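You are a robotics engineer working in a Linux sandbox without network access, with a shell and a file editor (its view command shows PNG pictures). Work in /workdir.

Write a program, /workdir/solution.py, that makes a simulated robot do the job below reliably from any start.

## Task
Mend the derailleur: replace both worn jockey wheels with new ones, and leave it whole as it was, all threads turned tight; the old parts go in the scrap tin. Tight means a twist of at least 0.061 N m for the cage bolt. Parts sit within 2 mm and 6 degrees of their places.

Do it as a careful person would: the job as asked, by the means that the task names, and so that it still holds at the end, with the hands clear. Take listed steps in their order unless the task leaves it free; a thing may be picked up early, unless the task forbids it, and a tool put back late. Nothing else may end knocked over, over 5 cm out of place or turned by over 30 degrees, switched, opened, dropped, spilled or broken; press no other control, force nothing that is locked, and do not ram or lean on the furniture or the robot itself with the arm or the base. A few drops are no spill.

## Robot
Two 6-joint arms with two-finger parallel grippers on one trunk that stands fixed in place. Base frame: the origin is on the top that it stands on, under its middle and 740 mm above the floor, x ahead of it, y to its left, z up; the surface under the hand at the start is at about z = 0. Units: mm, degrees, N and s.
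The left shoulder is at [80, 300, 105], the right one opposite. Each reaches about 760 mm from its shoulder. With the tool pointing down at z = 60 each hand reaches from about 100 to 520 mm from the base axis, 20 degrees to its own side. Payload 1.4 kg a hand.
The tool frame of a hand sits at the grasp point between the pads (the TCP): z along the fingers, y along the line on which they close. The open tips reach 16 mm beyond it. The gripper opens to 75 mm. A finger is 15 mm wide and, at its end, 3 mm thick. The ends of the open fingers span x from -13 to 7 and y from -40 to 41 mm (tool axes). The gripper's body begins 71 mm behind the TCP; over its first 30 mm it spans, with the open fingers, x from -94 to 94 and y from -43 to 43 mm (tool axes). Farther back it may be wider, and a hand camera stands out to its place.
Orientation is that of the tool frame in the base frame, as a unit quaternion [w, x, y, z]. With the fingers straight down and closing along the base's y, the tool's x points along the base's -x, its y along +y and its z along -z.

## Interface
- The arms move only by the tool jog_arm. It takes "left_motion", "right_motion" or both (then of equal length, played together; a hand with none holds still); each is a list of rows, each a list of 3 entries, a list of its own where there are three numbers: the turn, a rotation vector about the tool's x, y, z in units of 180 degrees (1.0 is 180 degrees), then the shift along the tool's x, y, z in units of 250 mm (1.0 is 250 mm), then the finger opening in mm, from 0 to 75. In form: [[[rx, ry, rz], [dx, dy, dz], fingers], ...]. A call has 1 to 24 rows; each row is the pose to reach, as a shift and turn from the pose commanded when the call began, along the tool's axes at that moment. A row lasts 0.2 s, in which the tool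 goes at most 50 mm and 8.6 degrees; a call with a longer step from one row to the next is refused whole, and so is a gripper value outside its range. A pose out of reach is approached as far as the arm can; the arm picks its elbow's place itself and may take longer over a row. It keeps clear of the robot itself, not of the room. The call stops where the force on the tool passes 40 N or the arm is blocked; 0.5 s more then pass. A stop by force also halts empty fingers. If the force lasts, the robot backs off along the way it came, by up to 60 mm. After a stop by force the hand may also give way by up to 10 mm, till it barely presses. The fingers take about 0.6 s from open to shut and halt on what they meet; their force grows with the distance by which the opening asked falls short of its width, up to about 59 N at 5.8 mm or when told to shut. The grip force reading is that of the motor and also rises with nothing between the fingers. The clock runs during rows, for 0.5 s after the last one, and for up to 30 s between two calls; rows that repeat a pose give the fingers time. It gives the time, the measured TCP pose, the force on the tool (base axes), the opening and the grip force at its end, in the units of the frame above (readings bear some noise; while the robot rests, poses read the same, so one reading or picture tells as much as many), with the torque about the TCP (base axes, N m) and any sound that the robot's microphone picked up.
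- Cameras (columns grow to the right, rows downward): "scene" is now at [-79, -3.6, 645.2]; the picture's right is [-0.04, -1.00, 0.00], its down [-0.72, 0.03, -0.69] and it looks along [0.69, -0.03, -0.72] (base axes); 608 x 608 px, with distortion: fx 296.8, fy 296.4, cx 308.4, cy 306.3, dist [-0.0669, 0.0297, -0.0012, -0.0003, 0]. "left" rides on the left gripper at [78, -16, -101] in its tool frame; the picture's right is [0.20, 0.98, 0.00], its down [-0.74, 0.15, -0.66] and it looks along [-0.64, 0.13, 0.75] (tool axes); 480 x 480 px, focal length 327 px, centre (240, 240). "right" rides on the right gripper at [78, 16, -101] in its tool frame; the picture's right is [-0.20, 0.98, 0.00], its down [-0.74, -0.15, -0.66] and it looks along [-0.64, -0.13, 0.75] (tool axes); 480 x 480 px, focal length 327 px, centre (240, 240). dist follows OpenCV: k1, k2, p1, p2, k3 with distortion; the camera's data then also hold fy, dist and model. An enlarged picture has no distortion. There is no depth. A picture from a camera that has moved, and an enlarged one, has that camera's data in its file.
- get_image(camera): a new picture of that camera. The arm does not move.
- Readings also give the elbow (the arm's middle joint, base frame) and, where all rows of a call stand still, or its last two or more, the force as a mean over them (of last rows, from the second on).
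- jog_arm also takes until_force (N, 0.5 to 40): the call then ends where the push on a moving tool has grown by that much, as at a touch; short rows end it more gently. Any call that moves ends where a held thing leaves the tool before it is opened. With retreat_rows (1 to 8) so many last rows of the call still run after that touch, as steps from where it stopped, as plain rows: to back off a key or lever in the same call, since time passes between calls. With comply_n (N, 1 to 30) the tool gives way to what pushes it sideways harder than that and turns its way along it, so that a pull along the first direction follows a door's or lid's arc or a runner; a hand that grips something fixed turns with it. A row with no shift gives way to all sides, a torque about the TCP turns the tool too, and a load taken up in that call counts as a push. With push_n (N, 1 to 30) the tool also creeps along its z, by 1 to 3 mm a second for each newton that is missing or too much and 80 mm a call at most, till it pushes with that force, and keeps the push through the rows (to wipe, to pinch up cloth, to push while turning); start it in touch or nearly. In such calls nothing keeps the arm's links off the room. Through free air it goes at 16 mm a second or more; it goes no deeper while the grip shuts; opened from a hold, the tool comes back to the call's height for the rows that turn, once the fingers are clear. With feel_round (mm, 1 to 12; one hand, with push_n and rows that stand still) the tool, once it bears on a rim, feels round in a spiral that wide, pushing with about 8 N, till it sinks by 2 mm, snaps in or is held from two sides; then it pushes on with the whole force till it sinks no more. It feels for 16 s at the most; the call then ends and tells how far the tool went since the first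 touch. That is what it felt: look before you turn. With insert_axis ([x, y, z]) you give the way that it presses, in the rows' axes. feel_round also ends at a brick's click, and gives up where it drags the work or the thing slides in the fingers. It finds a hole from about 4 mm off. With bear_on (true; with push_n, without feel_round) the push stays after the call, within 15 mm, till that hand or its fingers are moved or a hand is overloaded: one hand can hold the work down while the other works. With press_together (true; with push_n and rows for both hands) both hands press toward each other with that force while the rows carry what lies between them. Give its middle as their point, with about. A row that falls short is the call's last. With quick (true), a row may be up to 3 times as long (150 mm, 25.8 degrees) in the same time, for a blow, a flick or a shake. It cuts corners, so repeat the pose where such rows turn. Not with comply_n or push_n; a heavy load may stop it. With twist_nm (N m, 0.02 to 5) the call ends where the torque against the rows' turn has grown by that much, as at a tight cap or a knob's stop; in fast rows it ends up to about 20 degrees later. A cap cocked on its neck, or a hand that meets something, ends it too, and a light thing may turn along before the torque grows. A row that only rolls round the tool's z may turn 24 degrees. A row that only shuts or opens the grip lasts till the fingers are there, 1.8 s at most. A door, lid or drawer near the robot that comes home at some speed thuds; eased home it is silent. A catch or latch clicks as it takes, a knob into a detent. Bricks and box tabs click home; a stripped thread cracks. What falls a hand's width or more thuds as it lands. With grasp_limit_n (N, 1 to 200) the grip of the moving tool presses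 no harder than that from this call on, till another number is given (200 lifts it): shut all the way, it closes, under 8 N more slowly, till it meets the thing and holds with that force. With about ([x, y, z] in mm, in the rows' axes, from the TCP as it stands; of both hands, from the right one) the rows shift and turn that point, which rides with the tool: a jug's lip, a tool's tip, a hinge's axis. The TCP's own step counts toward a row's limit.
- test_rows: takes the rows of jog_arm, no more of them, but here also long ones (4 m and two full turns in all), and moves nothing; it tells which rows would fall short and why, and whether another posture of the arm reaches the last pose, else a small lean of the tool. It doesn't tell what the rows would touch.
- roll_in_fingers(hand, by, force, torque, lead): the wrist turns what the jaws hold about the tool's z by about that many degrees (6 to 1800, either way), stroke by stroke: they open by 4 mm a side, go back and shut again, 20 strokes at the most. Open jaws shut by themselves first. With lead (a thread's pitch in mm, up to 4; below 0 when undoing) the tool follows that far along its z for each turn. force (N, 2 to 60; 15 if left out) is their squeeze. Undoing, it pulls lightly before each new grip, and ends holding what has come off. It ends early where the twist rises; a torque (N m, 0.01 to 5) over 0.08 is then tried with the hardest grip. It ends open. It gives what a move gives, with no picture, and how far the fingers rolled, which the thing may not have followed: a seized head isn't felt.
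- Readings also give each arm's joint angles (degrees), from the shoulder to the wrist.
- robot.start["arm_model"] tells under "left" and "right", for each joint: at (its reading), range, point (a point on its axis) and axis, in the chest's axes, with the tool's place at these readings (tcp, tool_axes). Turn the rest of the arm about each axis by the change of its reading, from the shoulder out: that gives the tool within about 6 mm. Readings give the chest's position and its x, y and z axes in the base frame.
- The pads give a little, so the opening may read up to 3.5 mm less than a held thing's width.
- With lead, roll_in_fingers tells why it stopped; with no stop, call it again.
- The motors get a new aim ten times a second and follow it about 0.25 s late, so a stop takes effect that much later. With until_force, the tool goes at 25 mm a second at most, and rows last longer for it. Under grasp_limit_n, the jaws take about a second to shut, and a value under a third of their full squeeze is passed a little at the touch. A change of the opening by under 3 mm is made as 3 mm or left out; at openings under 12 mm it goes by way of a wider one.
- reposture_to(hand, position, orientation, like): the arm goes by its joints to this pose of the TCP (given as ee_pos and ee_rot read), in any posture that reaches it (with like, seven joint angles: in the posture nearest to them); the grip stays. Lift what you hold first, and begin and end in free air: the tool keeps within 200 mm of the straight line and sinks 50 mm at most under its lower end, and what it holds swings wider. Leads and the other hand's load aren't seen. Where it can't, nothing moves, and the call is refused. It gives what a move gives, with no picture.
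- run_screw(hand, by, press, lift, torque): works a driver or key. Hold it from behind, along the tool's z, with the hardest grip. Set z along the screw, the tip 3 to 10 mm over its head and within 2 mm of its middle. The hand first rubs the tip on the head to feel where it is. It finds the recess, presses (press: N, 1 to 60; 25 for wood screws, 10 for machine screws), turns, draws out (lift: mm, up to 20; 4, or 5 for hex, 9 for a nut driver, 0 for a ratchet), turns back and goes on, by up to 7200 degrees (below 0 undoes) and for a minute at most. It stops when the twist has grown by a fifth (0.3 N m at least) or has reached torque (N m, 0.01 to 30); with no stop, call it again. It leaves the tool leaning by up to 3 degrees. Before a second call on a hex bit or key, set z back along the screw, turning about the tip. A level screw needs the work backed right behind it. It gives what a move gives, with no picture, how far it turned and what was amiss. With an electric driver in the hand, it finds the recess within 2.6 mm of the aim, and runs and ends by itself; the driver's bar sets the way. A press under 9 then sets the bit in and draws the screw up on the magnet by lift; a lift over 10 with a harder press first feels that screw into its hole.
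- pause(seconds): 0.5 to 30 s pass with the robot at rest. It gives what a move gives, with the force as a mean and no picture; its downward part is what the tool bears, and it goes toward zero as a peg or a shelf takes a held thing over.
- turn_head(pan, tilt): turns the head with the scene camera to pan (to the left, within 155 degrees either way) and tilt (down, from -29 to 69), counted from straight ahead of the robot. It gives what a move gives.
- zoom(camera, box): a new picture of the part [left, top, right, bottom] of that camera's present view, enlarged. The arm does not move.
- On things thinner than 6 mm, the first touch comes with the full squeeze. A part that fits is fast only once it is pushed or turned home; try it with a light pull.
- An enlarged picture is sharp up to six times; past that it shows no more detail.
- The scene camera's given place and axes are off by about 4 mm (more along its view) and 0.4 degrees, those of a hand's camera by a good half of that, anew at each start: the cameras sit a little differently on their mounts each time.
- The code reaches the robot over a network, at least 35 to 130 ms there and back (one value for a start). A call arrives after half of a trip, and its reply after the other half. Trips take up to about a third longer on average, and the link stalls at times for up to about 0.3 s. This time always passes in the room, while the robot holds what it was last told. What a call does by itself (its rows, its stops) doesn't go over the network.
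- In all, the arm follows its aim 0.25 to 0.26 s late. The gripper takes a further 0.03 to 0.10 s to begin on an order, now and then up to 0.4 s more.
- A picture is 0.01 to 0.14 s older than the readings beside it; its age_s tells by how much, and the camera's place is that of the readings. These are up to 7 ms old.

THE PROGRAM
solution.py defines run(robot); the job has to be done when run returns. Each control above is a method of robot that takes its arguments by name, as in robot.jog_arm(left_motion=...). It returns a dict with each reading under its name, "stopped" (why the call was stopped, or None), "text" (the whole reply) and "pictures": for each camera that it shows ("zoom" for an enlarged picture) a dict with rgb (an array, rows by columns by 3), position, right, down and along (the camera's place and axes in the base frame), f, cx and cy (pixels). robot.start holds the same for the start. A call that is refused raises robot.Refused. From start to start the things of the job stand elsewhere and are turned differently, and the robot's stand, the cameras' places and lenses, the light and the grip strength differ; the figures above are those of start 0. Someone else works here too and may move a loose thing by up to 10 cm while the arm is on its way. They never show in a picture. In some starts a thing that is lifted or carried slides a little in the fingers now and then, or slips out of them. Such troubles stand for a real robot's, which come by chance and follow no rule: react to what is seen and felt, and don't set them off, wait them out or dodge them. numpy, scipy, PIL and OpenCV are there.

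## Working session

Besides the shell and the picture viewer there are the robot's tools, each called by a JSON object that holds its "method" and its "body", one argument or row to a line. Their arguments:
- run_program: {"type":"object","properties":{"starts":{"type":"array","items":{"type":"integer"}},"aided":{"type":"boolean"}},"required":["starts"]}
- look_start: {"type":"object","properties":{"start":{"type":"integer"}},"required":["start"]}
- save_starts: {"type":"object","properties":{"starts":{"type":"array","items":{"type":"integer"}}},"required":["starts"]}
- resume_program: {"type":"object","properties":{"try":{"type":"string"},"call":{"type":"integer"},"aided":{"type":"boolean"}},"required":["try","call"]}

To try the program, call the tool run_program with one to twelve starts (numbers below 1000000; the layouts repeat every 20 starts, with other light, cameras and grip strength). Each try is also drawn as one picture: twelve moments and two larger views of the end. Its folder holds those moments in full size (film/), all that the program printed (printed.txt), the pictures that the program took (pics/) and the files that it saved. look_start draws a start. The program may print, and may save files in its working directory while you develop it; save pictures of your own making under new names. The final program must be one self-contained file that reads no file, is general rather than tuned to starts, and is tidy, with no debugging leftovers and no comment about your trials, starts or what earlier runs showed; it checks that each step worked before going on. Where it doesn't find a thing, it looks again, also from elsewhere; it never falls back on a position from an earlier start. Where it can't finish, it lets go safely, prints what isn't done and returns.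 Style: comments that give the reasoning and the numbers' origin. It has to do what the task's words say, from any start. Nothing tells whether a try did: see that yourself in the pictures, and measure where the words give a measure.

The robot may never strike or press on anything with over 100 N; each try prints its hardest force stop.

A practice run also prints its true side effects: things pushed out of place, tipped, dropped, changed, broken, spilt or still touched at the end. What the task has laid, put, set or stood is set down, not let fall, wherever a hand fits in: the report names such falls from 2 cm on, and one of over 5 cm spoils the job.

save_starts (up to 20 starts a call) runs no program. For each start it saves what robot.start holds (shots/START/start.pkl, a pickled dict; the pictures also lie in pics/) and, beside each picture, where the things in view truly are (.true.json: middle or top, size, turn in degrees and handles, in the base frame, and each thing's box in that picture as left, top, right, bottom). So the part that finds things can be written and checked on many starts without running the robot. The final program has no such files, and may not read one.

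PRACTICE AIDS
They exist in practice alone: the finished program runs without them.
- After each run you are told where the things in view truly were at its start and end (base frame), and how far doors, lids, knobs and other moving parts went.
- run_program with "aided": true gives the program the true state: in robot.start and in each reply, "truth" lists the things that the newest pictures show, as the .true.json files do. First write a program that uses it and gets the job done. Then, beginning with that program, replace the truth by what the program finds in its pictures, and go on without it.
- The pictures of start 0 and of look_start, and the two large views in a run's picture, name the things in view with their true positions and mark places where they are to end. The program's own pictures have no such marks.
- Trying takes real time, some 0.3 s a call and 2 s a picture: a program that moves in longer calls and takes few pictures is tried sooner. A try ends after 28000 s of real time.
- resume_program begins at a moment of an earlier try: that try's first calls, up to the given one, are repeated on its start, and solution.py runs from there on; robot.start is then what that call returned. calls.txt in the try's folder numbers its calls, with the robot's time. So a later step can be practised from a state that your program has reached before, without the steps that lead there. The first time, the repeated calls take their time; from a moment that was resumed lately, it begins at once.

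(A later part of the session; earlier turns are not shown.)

View /workdir/pics/m.png

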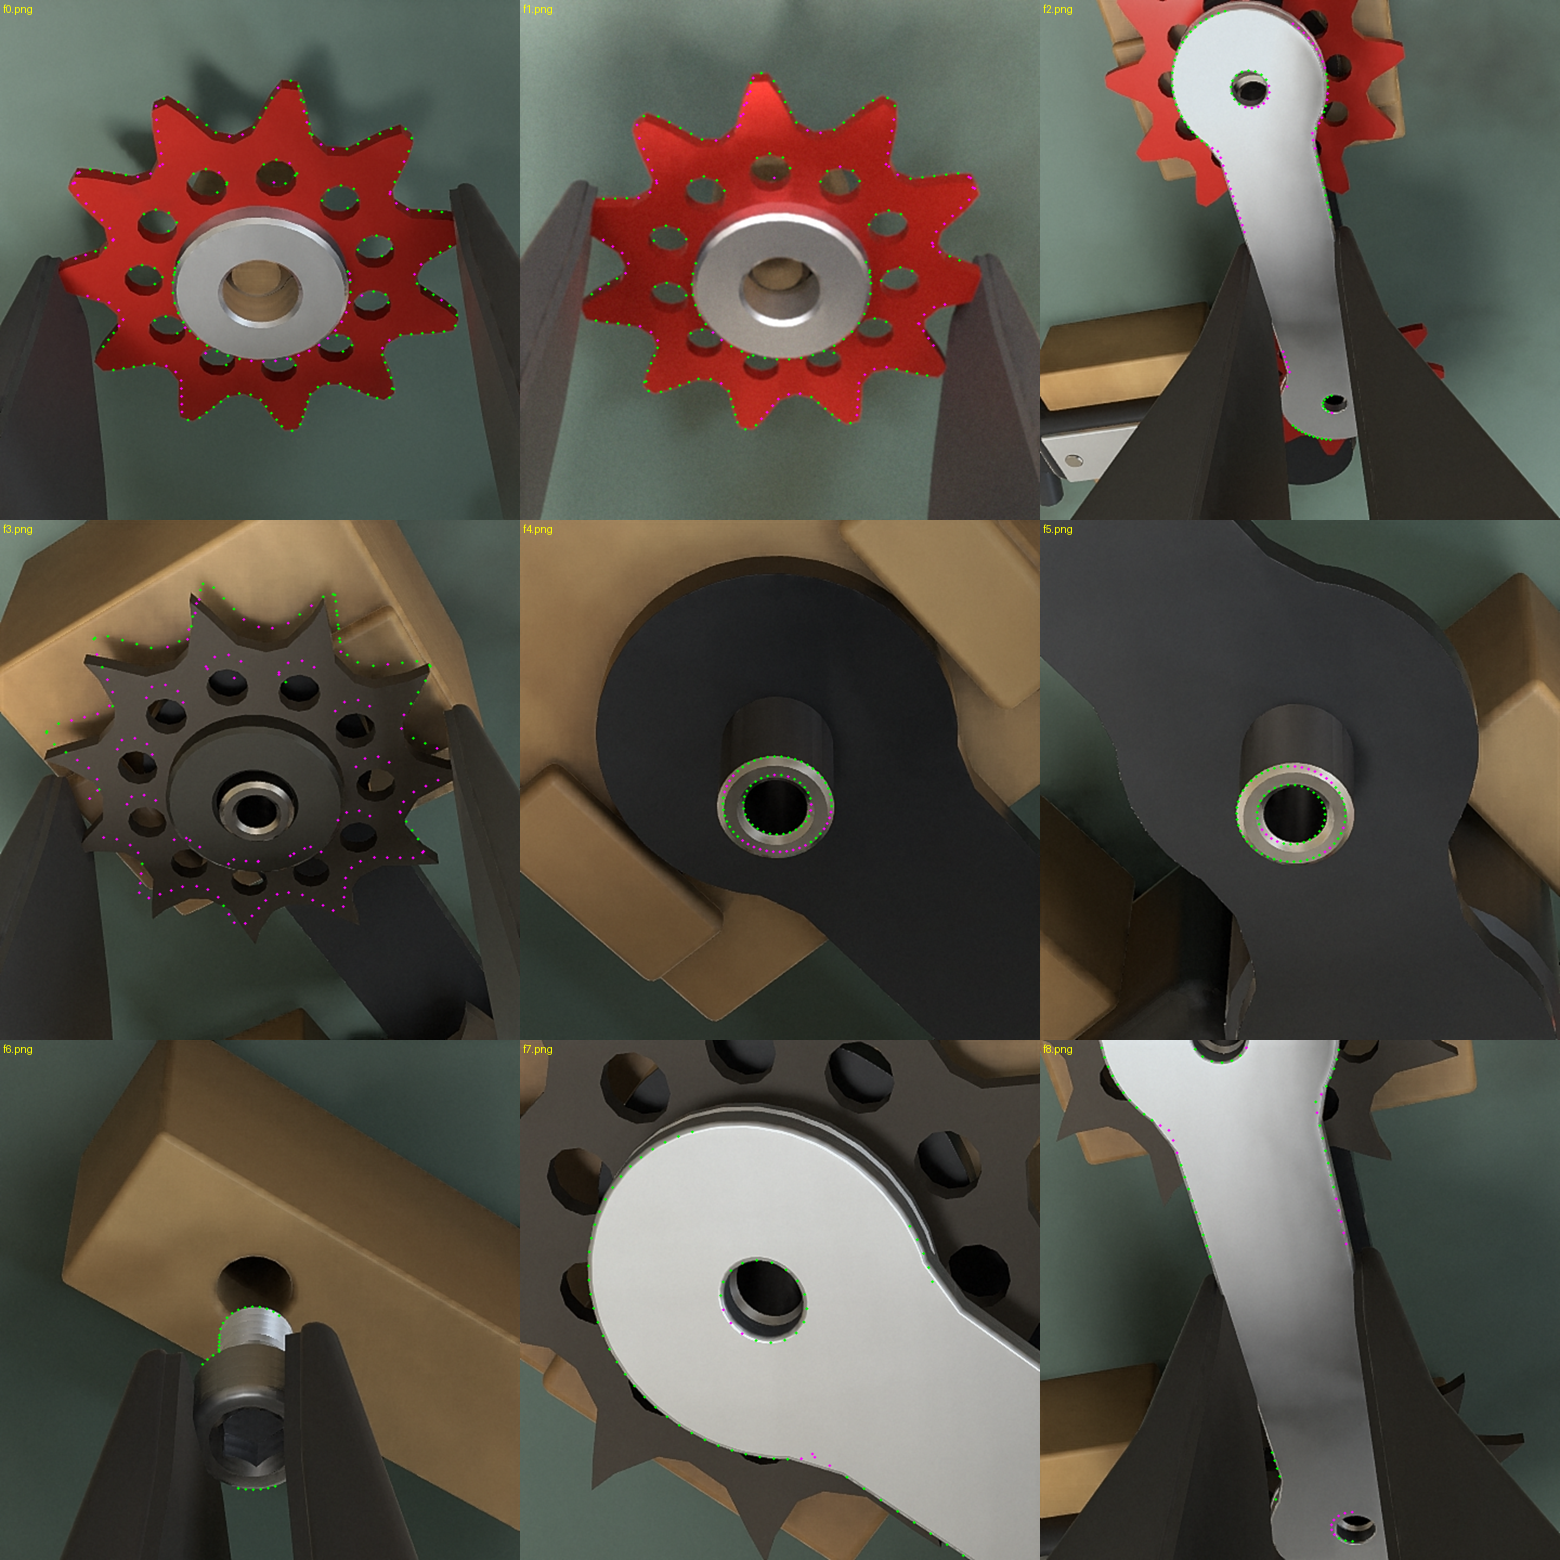

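```bash
cd /workdir/dev; ls; cat build.sh; cat p1_geo.py
```

```text
ba.pkl
ba.py
bp.py
build.sh
devhooks.py
e1.py
e10.py
e10a.py
e11.py
e12.py
e12a.py
e13.py
e2.py
e3.py
e4.py
e5.py
e5b.py
e6.py
e7.py
e8.py
e9.py
fing.pkl
fing.py
kin.py
lib0.py
lib1.py
lib2.py
mont.py
p1_geo.py
p2_model.py
p3_vis.py
p4_hand.py
t0.py
t1.pkl
t1.py
t2.py
t3.pkl
t3.py
t4.py
t5.py
t6.py
t7.py
t8.py
t9.py
vis0.py
#!/bin/bash
cd /workdir/dev; cat p1_geo.py p2_model.py p3_vis.py p4_hand.py devhooks.py "$@" > ../solution.py; python3 -m py_compile ../solution.py
import cv2
import numpy as np
from scipy.linalg import block_diag
from scipy.spatial.transform import Rotation

# ----------------------------------------------------------------------------------------------
# Geometry.  Lengths are in mm.  "Board frame": origin under the job board's middle, on the table
# top; x runs along the board's short side away from the robot, y to the left, z up.
# ----------------------------------------------------------------------------------------------


def vec(*values):
    return np.array(values, float)


def norm(v):
    return float(np.linalg.norm(v))


def turn(rotvec):
    """Rotation matrix of a rotation vector in radians."""
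    return cv2.Rodrigues(np.asarray(rotvec, float))[0]


def turn_of(matrix):
    """Rotation vector in radians of a rotation matrix."""
    return Rotation.from_matrix(matrix).as_rotvec()


def about_z(degrees):
    return turn(vec(0, 0, np.radians(degrees)))


def wrap(angle, period=360.0):
    return (angle + period / 2) % period - period / 2


def pointing_down(yaw):
    """Tool axes with the fingers straight down.  At yaw 0 the camera is on the robot's side."""
    return about_z(yaw) @ np.diag([-1.0, 1.0, -1.0])


class Pose:
    """A rigid transform: the place p and the axes R of one frame in another."""

    def __init__(self, p=(0, 0, 0), R=np.eye(3)):
        self.p, self.R = np.array(p, float), np.array(R, float)

    def __matmul__(self, other):
        return Pose(self.p + self.R @ other.p, self.R @ other.R)

    def __call__(self, points):
        return np.asarray(points, float) @ self.R.T + self.p

    def inverse(self):
        return Pose(-self.R.T @ self.p, self.R.T)

    def shifted(self, x=0.0, y=0.0, z=0.0):
        return Pose(self.p + vec(x, y, z), self.R)

    def stepped(self, step):
        """Shifted by step[:3] and turned by step[3:] about its own place, in the outer axes."""
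        return Pose(self.p + step[:3], turn(step[3:]) @ self.R)

    def step_to(self, other):
        return np.r_[other.p - self.p, turn_of(other.R @ self.R.T)]

    @property
    def yaw(self):
        """Heading of the y axis, which is the same for a part and for a tool pointing down."""
        return float(np.degrees(np.arctan2(-self.R[0, 1], self.R[1, 1])))

    @property
    def tilt(self):
        return float(np.degrees(np.arccos(min(1.0, abs(self.R[2, 2])))))


PITCH = 3  # the wrist's pitch among the six joints


class Arm:
    """Kinematics of one arm from the robot's own description; angles in degrees."""

    JOINTS = [0, 1, 3, 4, 5, 6]  # entry 2 of the description has no axis and no range

    def __init__(self, start, side):
        model, chest = start["arm_model"][side], np.array(start["chest position"])
        self.at = np.array(model["at"])[self.JOINTS]
        self.range = np.array(model["range"])[self.JOINTS]
        self.points = np.array(model["point"])[self.JOINTS] + chest
        axes = np.array(model["axis"])[self.JOINTS]
        self.axes = axes / np.linalg.norm(axes, axis=1)[:, None]
        self.tool = Pose(model["tcp"] + chest, turn(turn_of(np.array(model["tool_axes"]).T)))

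    def forward(self, q):
        """The tool's pose, and its shift and turn for each radian of each joint."""
        R, shift, axes, points = np.eye(3), np.zeros(3), [], []
        for axis, point, angle in zip(self.axes, self.points, np.radians(q - self.at)):
            axes.append(R @ axis)
            points.append(R @ point + shift)
            R = R @ turn(axis * angle)
            shift = points[-1] - R @ point
        pose, axes = Pose(shift, R) @ self.tool, np.array(axes)
        return pose, np.vstack([np.cross(axes, pose.p - np.array(points)).T, axes.T])

    def inverse(self, goal, seed):
        """Joint angles for a pose, whatever their ranges; None beyond the arm's length."""
        q, weight = seed.copy(), vec(1, 1, 1, 200, 200, 200)  # 200 mm: the wrist's length
        for _ in range(40):
            pose, jacobian = self.forward(q)
            error, jacobian = pose.step_to(goal) * weight, jacobian * weight[:, None]
            if norm(error) < 0.01:
                return q
            step = np.degrees(np.linalg.solve(jacobian.T @ jacobian + 10 * np.eye(6), jacobian.T @ error))
            q += step * min(1.0, 25 / np.abs(step).max())
        return None

    def bearing(self, point):
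        """Heading in degrees from the arm's first axis to a point."""
        return float(np.degrees(np.arctan2(*(point[:2] - self.points[0, :2])[::-1])))

    def aimed_at(self, pose):
        """Rough joint angles for a pose with the fingers down, to start the search from."""
        bearing = self.bearing(pose.p)
        return vec(bearing * self.axes[0, 2], 20, 85, 70, 90, wrap(pose.yaw - bearing) * np.sign(self.axes[5, 2]))

    def margin(self, q):
        """Degrees left to the nearest end of a joint's range."""
        return float(np.minimum(q - self.range[:, 0], self.range[:, 1] - q).min())


# What a surface is made of.  VAGUE things hide others but their own outline is not trusted;
# ANY stands for a background that is not known.
MAT, WOOD, DARK, STEEL, RED, VAGUE, ANY = range(7)


class Solid:
    """A convex prism along its frame's z, with points on its edges for the cameras to find.

    circle (x, y, radius) marks it as a cylinder; holes are such circles, drilled through it.
    """

    def __init__(self, outline, z0, z1, stuff, spacing=None, circle=None, holes=(), pose=Pose()):
        self.outline, self.z0, self.z1, self.stuff = np.array(outline, float), z0, z1, stuff
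        self.spacing, self.circle, self.holes, self.pose = spacing, circle, holes, pose
        sides = np.roll(self.outline, -1, 0) - self.outline
        out = np.c_[sides[:, 1], -sides[:, 0]] / np.linalg.norm(sides, axis=1)[:, None]
        self.normals = np.vstack([np.c_[out, np.zeros(len(out))], [[0, 0, 1], [0, 0, -1]]]) @ pose.R.T
        self.offsets = np.r_[(out * self.outline).sum(1), z1, -z0] + self.normals @ pose.p

    def at(self, pose):
        return Solid(self.outline, self.z0, self.z1, self.stuff, self.spacing, self.circle, self.holes, pose @ self.pose)

    def edges(self, eye):
        """Points on the edges, and the edges' directions there."""
        points, ways = [np.zeros((0, 3))], [np.zeros((0, 3))]
        levels = [] if self.spacing is None else {self.z0, self.z1}

        def line(a, b):
            count = int(norm(b - a) / self.spacing)
            points.append(a + np.outer((np.arange(count) + 0.8) / (count + 0.6), b - a))
            ways.append(np.tile((b - a) / (norm(b - a) + 1e-9), (count, 1)))

        def rim(x, y, radius, z):
            out = ring(0, 0, 1, int(2 * np.pi * radius / self.spacing))
            points.append(np.c_[(x, y) + radius * out, np.full(len(out), z)])
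            ways.append(np.c_[-out[:, 1], out[:, 0], np.zeros(len(out))])

        for z in levels:
            for circle in [*self.holes, self.circle] if self.circle else self.holes:
                rim(*circle, z)
            for a, b in [] if self.circle else zip(self.outline, np.roll(self.outline, -1, 0)):
                line(np.r_[a, z], np.r_[b, z])
        if levels:
            feet = self.outline
            if self.circle:  # a cylinder's flanks are the two lines where the sight grazes it
                sight = self.pose.inverse()(eye)[:2] - self.circle[:2]
                angles = np.arctan2(sight[1], sight[0]) + vec(-1, 1) * np.arccos(min(1.0, self.circle[2] / norm(sight)))
                feet = self.circle[:2] + self.circle[2] * np.c_[np.cos(angles), np.sin(angles)]
            for foot in feet:
                line(np.r_[foot, self.z0], np.r_[foot, self.z1])
        return self.pose(np.vstack(points)), np.vstack(ways) @ self.pose.R.T

    def hit(self, eye, rays):
        """How far each ray goes till it meets the solid; infinite where it passes."""
        slope = rays @ self.normals.T
        slope[slope == 0] = 1e-12
        crossing = (self.offsets - self.normals @ eye) / slope
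        enter, leave = np.where(slope < 0, crossing, -np.inf).max(1), np.where(slope > 0, crossing, np.inf).min(1)
        meets = (enter > 0) & (enter <= leave + 1e-6)
        if self.holes:
            holes = np.array(self.holes)
            ends = self.pose.inverse()(eye + rays * np.array([enter, leave])[..., None])
            meets &= ~(np.linalg.norm(ends[:, :, None, :2] - holes[:, :2], axis=3) < holes[:, 2]).all(0).any(1)
        return np.where(meets, enter, np.inf)

    def clearance(self, points):
        """About how far the nearest of the points is outside of the solid."""
        return float((points @ self.normals.T - self.offsets).max(1).min())


def ring(x, y, radius, count):
    angles = np.arange(count) * 2 * np.pi / count
    return np.c_[x + radius * np.cos(angles), y + radius * np.sin(angles)]


def box(x0, x1, y0, y1, z0, z1, stuff, spacing=None):
    return Solid([(x0, y0), (x1, y0), (x1, y1), (x0, y1)], z0, z1, stuff, spacing)


def cylinder(x, y, radius, z0, z1, stuff, spacing=None, holes=()):
    # 20 sides, 0.6 % larger so that they straddle the circle.
    return Solid(ring(x, y, 1.006 * radius, 20), z0, z1, stuff, spacing, (x, y, radius), holes)


def first_hit(solids, eye, rays, beyond):
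    """For each ray: how far it goes, and what it meets."""
    reaches = np.array([np.full(len(rays), 1e9)] + [solid.hit(eye, rays) for solid in solids])
    return reaches.min(0), np.array([beyond] + [solid.stuff for solid in solids])[reaches.argmin(0)]


def placed(solids, pose):
    return [solid.at(pose) for solid in solids]
```

```bash
cd /workdir/dev; cat p2_model.py; cat p3_vis.py
```

```text
# ----------------------------------------------------------------------------------------------
# The job board and the parts.
# ----------------------------------------------------------------------------------------------
MAT_Z = 9.0
FIXTURES = [
    box(-134.8, 134.8, -280, 280, MAT_Z - 0.01, MAT_Z, MAT, 9),
    box(-63.7, -16.3, -62.0, -18.3, MAT_Z, 42.4, WOOD, 3),   # block under the cage's end
    box(-53.1, -41.7, 50.1, 77.9, MAT_Z, 30.6, WOOD, 3),     # four cheeks round the derailleur
    box(-3.4, 43.7, 77.5, 91.3, MAT_Z, 30.6, WOOD, 3),
    box(-3.4, 43.7, 36.6, 50.2, MAT_Z, 30.6, WOOD, 3),
    box(81.0, 92.6, 37.8, 65.7, MAT_Z, 30.6, WOOD, 3),
    box(69.5, 100.8, -126.2, -94.5, MAT_Z, 48.6, WOOD, 3),   # the driver's stand
    box(-101.8, -88.2, -140.8, -89.5, MAT_Z, 26.8, WOOD, 3),  # holder for the bolts
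    box(-103.2, -65.0, -202.9, -195.8, MAT_Z, 20.8, WOOD, 3),  # two rails for the plate
    box(-103.2, -65.0, -234.7, -228.0, MAT_Z, 20.8, WOOD, 3),
    cylinder(90, 150, 8.8, MAT_Z, 21, WOOD, 3),              # four pegs for wheels
    cylinder(90, 215, 8.8, MAT_Z, 21, WOOD, 3),
    cylinder(-70, 145, 8.8, MAT_Z, 21, WOOD),
    cylinder(-70, 230, 8.8, MAT_Z, 21, WOOD),
]
DERAILLEUR = [
    cylinder(-26, 64, 14.7, MAT_Z, 44.4, DARK, 3),           # the cage's pivot
    box(-14, 48, 50.5, 77.4, MAT_Z, 37, DARK),               # the link and its steel cover
    box(-7.6, 43, 54.2, 73.8, 37, 37.7, STEEL, 3),
    box(42, 80, 37, 77, MAT_Z, 48, VAGUE),                   # hanger end and barrel adjuster
    box(46, 72, 70, 100, 18, 36, VAGUE),
    box(-53, -27, -49, 60, 41, 46, VAGUE),                   # inner cage plate
]
DRIVER = [box(76, 94, -150, -70, 114, 134, VAGUE), cylinder(85, -110, 6, 49, 114, VAGUE)]
POSTS = [vec(-40, -36), vec(-40, 36)]
PEGS = [vec(-70, 145), vec(-70, 230)]
TIN = [box(-64, 64, -52, 52, 0, 27, VAGUE)]


def wheel_shape(stuff, hub, tip):
    """A jockey wheel of eleven teeth, about its middle; tip is a tooth's end (radius, half width)."""
    tooth = Solid([(17.9, -3.7), (tip[0], -tip[1]), tip, (17.9, 3.7)], -1.1, 1.1, stuff, 1.5)
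    holes = [(x, y, 2.25) for x, y in ring(0, 0, 14.25, 11)]
    return [cylinder(0, 0, 18.4, -1.1, 1.1, stuff, 1.5, holes), cylinder(0, 0, 10.6, -4, 3.7, hub, 1.5),
            *[tooth.at(Pose(R=about_z(k * 360 / 11))) for k in range(11)]]


NEW, WORN = wheel_shape(RED, STEEL, (25.0, 0.85)), wheel_shape(DARK, DARK, (24.4, 0.1))
# Steel mirrors the room, so of the plate and the posts only the top face's rim is sought.  The
# plate's and a post's origin is on that face, the bolt's at its tip.
PLATE = [box(-7.75, 7.75, -30, 30, 0, 0, STEEL, 1.5), box(-7, 7, -30, 30, -3, -0.2, VAGUE)]
for end in (-36, 36):
    PLATE += [cylinder(0, end, 11.9, 0, 0, STEEL, 1.0, [(0, end, 2.95)]), cylinder(0, end, 11, -4, -3, VAGUE, None, [(0, end, 9)])]
POST = [cylinder(0, 0, 4.0, -0.2, -0.2, STEEL, 0.5, [(0, 0, 2.5)])]
BOLT = [cylinder(0, 0, 2.45, 0.3, 8, STEEL, 0.5), cylinder(0, 0, 4.25, 8, 12.7, STEEL, 0.5)]

# ----------------------------------------------------------------------------------------------
# The hand, in tool axes.
# ----------------------------------------------------------------------------------------------
TIP_Z = 15.0
HAND_F = 327.0  # a hand camera's focal length in px
# Straight stretches of one finger's outline, y counted outward from its pad: (from, to, points,
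# the side on which the background lies).
FINGER_LINES = [((6.06, 3.41, 11), (5.95, 7.39, -11), 12, 1), ((6.07, 10.71, -20), (5.92, 21.72, -46), 14, 1),
                ((-9.96, 0, 10), (-46.69, 0, -40), 20, -1)]
FINGER_TIP = [(6, 0, 15), (6, 3, 15), (-7, 0, 15), (-7, 3, 15)]
FINGER_KNEE = [(6, 0, -15), (6, 8.5, -15), (-28, 0, -15), (-28, 8.5, -15)]
FINGER_ROOT = [(6, 0, -66), (6, 25, -52), (6, 28, -70), (-62, 0, -62), (-62, 25, -62)]
PALM = [(x, y, z) for x in (14, -90) for y in (-75, 75) for z in (-70, -100)]


def nominal_mount(side):
    """A hand camera's pose in its tool frame, as the robot's data sheet gives it."""
    s = 1 if side == "right" else -1
    axes = np.array([(-0.2039 * s, 0.979, 0), (-0.7398, -0.1537 * s, -0.6551), (-0.6413, -0.1339 * s, 0.7555)])
    return Pose((77.7, 16 * s, -100.7), turn(turn_of(axes.T)))


# ----------------------------------------------------------------------------------------------
# Seeing: a model's edges are drawn into a picture, and its pose is bent till they lie on the
# picture's own edges.
# ----------------------------------------------------------------------------------------------
EITHER_WAY = np.full(3, np.nan)  # a mix for an edge whose colours are not known


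def rise_in(change, mixes):
    """How much of a change in colour goes the way that an edge should."""
    known = (change * mixes).sum(-1)
    return np.where(np.isnan(known), 0.6 * np.linalg.norm(change, axis=-1), known)


class View:
    """A picture without distortion, the camera's pose, and the part of it that fingers hide."""

    def __init__(self, picture, camera):
        self.rgb, self.camera = picture["rgb"], camera
        self.f, self.centre = picture["f"], vec(picture["cx"], picture["cy"]) - 0.5
        self.size = self.rgb.shape[0]
        self.hidden = np.zeros(self.rgb.shape[:2], bool)
        self._smooth = {}
        # The mat's red-to-green ratio takes the light's colour out of what follows.
        pixels = self.rgb[::4, ::4].reshape(-1, 3).astype(float)
        ratio = pixels[:, 0] / (pixels[:, 1] + 1)
        green = (ratio > 0.45) & (ratio < 0.92) & (pixels[:, 1] > 35) & (pixels[:, 2] < 1.15 * pixels[:, 1])
        self.mat_ratio = float(np.median(ratio[green])) if green.sum() > 50 else 0.8

    def smooth(self, sigma):
        if sigma not in self._smooth:
            self._smooth[sigma] = cv2.GaussianBlur(self.rgb.astype(np.float32), (0, 0), sigma)
        return self._smooth[sigma]

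    def project(self, points):
        local = self.camera.inverse()(points)
        return local[..., :2] / np.maximum(local[..., 2:], 1.0) * self.f + self.centre

    def depth(self, points):
        return (points - self.camera.p) @ self.camera.R[:, 2]

    def rays(self, pixels):
        pixels = np.atleast_2d(pixels)
        return np.c_[(pixels - self.centre) / self.f, np.ones(len(pixels))] @ self.camera.R.T

    def on_level(self, pixels, z):
        rays = self.rays(pixels)
        return self.camera.p + rays * (z - self.camera.p[2]) / rays[:, 2:]

    def shows(self, pixels):
        inside = (pixels.min(-1) > 3) & (pixels.max(-1) < self.size - 4)
        index = np.clip(pixels, 0, self.size - 1).astype(int)
        return inside & ~self.hidden[index[..., 1], index[..., 0]]

    def sample(self, pixels, sigma):
        pixels = pixels.astype(np.float32)
        return cv2.remap(self.smooth(sigma), pixels[..., 0], pixels[..., 1], cv2.INTER_LINEAR,
                         borderMode=cv2.BORDER_REPLICATE)

    def hide_fingers(self, tool, opening):
        mask = np.zeros(self.hidden.shape, np.uint8)
        pieces = [(np.array(piece) + vec(0, opening / 2, 0)) * vec(1, sign, 1)
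                  for piece in (FINGER_TIP + FINGER_KNEE, FINGER_KNEE + FINGER_ROOT) for sign in (1, -1)]
        for piece in pieces + [PALM]:
            corners = np.round(self.project(tool(piece))).astype(np.int32)
            cv2.fillConvexPoly(mask, cv2.convexHull(corners), 1)
        grow = 11  # px: the width of the blur
        self.hidden = cv2.dilate(mask, cv2.getStructuringElement(cv2.MORPH_ELLIPSE, (grow, grow))) > 0

    def contrast(self):
        """For each pair of stuffs, the mix of R, G and B that rises from the first to the second."""
        warm = 1.5 * vec(1, -self.mat_ratio, 0)  # zero on the mat, in light and in shadow alike
        table = np.zeros((7, 7, 3))
        for a, b, mix in [(MAT, WOOD, warm), (DARK, WOOD, warm), (DARK, MAT, vec(0, 1, 0)),
                          (DARK, STEEL, vec(0.3, 0.4, 0.3)), (MAT, STEEL, vec(1, -0.4 * self.mat_ratio, 0)),
                          (RED, STEEL, vec(-0.6, 1, 0)), (MAT, RED, warm), (STEEL, WOOD, vec(1, 0, -1)),
                          (ANY, RED, vec(0.6, -0.8, 0)), (DARK, ANY, vec(0, 1, 0)), (ANY, STEEL, EITHER_WAY)]:
            table[a, b], table[b, a] = mix, -mix
        return table

    def across(self, points, ways):
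        """Where edge points fall in the picture, and the directions across their edges."""
        pixels = self.project(points)
        along = self.project(points + 0.1 * ways) - pixels
        length = np.linalg.norm(along, axis=1) + 1e-9
        return pixels, np.c_[-along[:, 1], along[:, 0]] / length[:, None], length

    def expected_edges(self, solids, others=(), beyond=WOOD):
        """The solids' edge points that should show as a border between two known stuffs."""
        found = [solid.edges(self.camera.p) for solid in solids]
        points, ways = np.vstack([f[0] for f in found]), np.vstack([f[1] for f in found])
        pixels, normals, length = self.across(points, ways)
        depth = self.depth(points)
        keep = (depth > 30) & self.shows(pixels) & (length * depth > 0.03 * self.f)  # not seen end on
        points, pixels, normals, depth = points[keep], pixels[keep], normals[keep], depth[keep]
        gap = 2.5 * max(1.0, self.f / 500)  # both stuffs must reach this far, in px
        probes = np.vstack([pixels + step * normals for step in (0, -0.4 * gap, 0.4 * gap, -gap, gap)])
        reach, stuff = first_hit([*solids, *others], self.camera.p, self.rays(probes), beyond)
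        reach, stuff = reach.reshape(5, -1), stuff.reshape(5, -1)
        mixes = self.contrast()[stuff[1], stuff[2]]
        keep = (reach[0] > depth - 1) & (stuff[1] == stuff[3]) & (stuff[2] == stuff[4]) & mixes.any(1)
        return points[keep], normals[keep], mixes[keep]

    def seek_edges(self, points, normals, mixes, reach):
        """Along each normal, the steepest rise within reach px: its place and its steepness."""
        pixels, steps = self.project(points), np.arange(-reach - 0.5, reach + 0.75, 0.5)
        lines = pixels[:, None] + steps[:, None] * normals[:, None]
        along = np.c_[normals[:, 1], -normals[:, 0]][:, None]
        colours = sum(self.sample(lines + side * along, 1.5 if reach > 5 else 0.9) for side in (-1.5, 0, 1.5)) / 3
        rise, steps, rows = rise_in(colours[:, 2:] - colours[:, :-2], mixes[:, None]), steps[1:-1], np.arange(len(points))
        best = np.argmax(rise * (1 - 0.5 * (steps / reach) ** 2), 1)  # the nearer of two is favoured
        for _ in range(3):
            best = np.clip(best, 1, len(steps) - 2)
            best += np.argmax([rise[rows, best + k] for k in (-1, 0, 1)], 0) - 1
        best = np.clip(best, 1, len(steps) - 2)
        a, b, c = (rise[rows, best + k] for k in (-1, 0, 1))
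        offset = steps[best] + 0.5 * np.clip((a - c) / np.minimum(2 * (a - 2 * b + c), -1e-6), -1, 1)
        peak = (b >= a) & (b >= c) & (b > 1.2)  # grey levels a px; less than that is grain
        return pixels + offset[:, None] * normals, np.where(peak, b, 0.0)

    def slopes(self, points, normals, about):
        """Px that each point moves across its edge for a shift, and a turn about a place, of the model."""
        local = self.camera.inverse()(points)
        shift = np.c_[normals, -(normals * local[:, :2]).sum(1) / local[:, 2]] * self.f / local[:, 2:]
        shift = shift @ self.camera.R.T
        return np.c_[shift, np.cross(points - about, shift)]

    def support(self, points, normals, mixes, sigma):
        """For each of many placings of the same edge points, how well the picture bears it out."""
        pixels = self.project(points)
        rise = self.sample(pixels + sigma / 2 * normals, sigma) - self.sample(pixels - sigma / 2 * normals, sigma)
        return (np.clip(rise_in(rise, mixes) / 8, -0.3, 1) * self.shows(pixels)).sum(-1)


class Fit:
    """A fitted pose, the edge points that bore it out, and what they told (an inverse covariance)."""

    def __init__(self, pose, agreeing=0, expected=0, information=np.zeros((6, 6))):
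        self.pose, self.agreeing, self.information = pose, agreeing, information
        self.share = agreeing / max(expected, 1)


def fit_edges(view, guess, spread, edges_at, reaches, moves_camera, start=None):
    """Robust Gauss-Newton fit of the camera's or a part's pose; spread is the guess's covariance."""
    pose, stiffness = start or guess, np.linalg.inv(spread)
    fit = Fit(pose)
    for reach in reaches:
        if moves_camera:
            view.camera = pose
        points, normals, mixes = edges_at(pose)
        if len(points) < 6:
            return Fit(pose)
        found, steepness = view.seek_edges(points, normals, mixes, reach)
        own = pose.inverse()(points)
        for round_ in range(5):
            if moves_camera:
                view.camera = pose
            else:
                points = pose(own)
            misses = ((found - view.project(points)) * normals).sum(1)
            slopes = view.slopes(points, normals, pose.p) * (-1 if moves_camera else 1)
            weights = np.clip(steepness / 5, 0, 1) / (1 + (misses / max(reach / (2 + round_), 0.6)) ** 2) ** 2
            information = slopes.T @ (slopes * weights[:, None])
            pull = slopes.T @ (weights * misses) - stiffness @ guess.step_to(pose)
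            pose = pose.stepped(np.linalg.solve(information + stiffness, pull))
        agree = (steepness > 0) & (np.abs(misses) < max(1.0, view.f / 600))
        fit = Fit(pose, int(agree.sum()), len(points), information)
        fit.pixels, fit.agree = view.project(points), agree  # DEV
    if moves_camera:
        view.camera = pose
    return fit


def spread_of(shift, degrees):
    """Covariance of a pose from the spreads of its shift and its turn (a number or one for each axis)."""
    return np.diag(np.r_[np.ones(3) * shift, np.ones(3) * np.radians(degrees)] ** 2)


def find_camera(view, solids, others, spread, lost):
    """The camera's pose over the board.  When lost, turns of up to 8 degrees are searched first."""
    guess = start = view.camera
    if lost:
        points, normals, mixes = view.expected_edges(solids, others)
        if len(points) < 20:
            return Fit(guess)
        pick = np.linspace(0, len(points) - 1, min(len(points), 200)).astype(int)
        nod = np.arange(-8, 8.1, 0.6)
        turns = Rotation.from_rotvec([(a, b, c) for a in nod for b in nod for c in range(-6, 7, 2)], degrees=True)
        turns = turns.as_matrix()
        local = np.einsum("nj,vjk->vnk", guess.inverse()(points[pick]), turns)
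        best = np.argmax(view.support(guess(local), normals[pick], mixes[pick], 3.0))
        start = Pose(guess.p, guess.R @ turns[best])
    reaches = (14, 10, 7, 4, 3) if lost else (9, 5, 3)
    return fit_edges(view, guess, spread, lambda pose: view.expected_edges(solids, others), reaches, True, start)


def find_part(view, shape, guess, spread, others=(), turns=(0,), wide=None):
    """A part's pose in the board frame.  Level shifts of up to wide mm and the given turns about
    its own axis are searched first; spread is how far it may then be bent from there."""
    def edges_at(pose):
        return view.expected_edges(placed(shape, pose), others, ANY)

    size = view.f / max(30.0, float(view.depth(guess.p)))  # px to a mm
    start, best = guess, 0.0
    for angle in turns if wide else ():
        turned = guess @ Pose(R=about_z(angle))
        points, normals, mixes = edges_at(turned)
        if len(points) >= 6:
            pick = np.linspace(0, len(points) - 1, min(len(points), 120)).astype(int)
            step = max(wide / 12, 2 / size)
            grid = np.arange(-wide, wide + step / 2, step)
            shifts = np.array([(x, y, 0) for x in grid for y in grid])
            scores = view.support(points[pick] + shifts[:, None], normals[pick], mixes[pick], round(0.7 * step * size, 1))
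            if scores.max() / len(pick) > best:
                start, best = turned.shifted(*shifts[scores.argmax()]), scores.max() / len(pick)
    return fit_edges(view, Pose(guess.p, start.R), spread, edges_at, (9, 5, 3), False, start)


def find_mount(picture, side, opening):
    """A hand camera's true pose in its tool frame, from the outline of the open fingers."""
    guess, points, ways, outward = nominal_mount(side), [], [], []
    for sign in (1, -1):
        for a, b, count, background in FINGER_LINES:
            a, b = ((vec(*end) + vec(0, opening / 2, 0)) * vec(1, sign, 1) for end in (a, b))
            points += list(np.linspace(a, b, count))
            ways += [(b - a) / norm(b - a)] * count
            outward += [vec(0, sign * background, 0)] * count
    view, points = View(picture, guess), np.array(points)
    pixels, normals, _ = view.across(points, np.array(ways))
    normals *= np.sign(((view.project(points + outward) - pixels) * normals).sum(1))[:, None]
    mixes = np.tile((0.5, 0.5, 0.0), (len(points), 1))  # the fingers are darker than all behind them
    # The mounts differ by about 2 mm and a quarter of a degree; four times that is searched.
    grid = np.arange(-8, 8.1, 1.0)
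    shifts = np.array([(a, b, c) for a in grid for b in grid for c in grid])
    best = shifts[np.argmax(view.support(points - shifts[:, None], normals, mixes, 2.0))]
    return fit_edges(view, guess, spread_of(2.5, 0.25), lambda pose: (points, normals, mixes), (6, 4, 3), True,
                     guess.shifted(*best))
```

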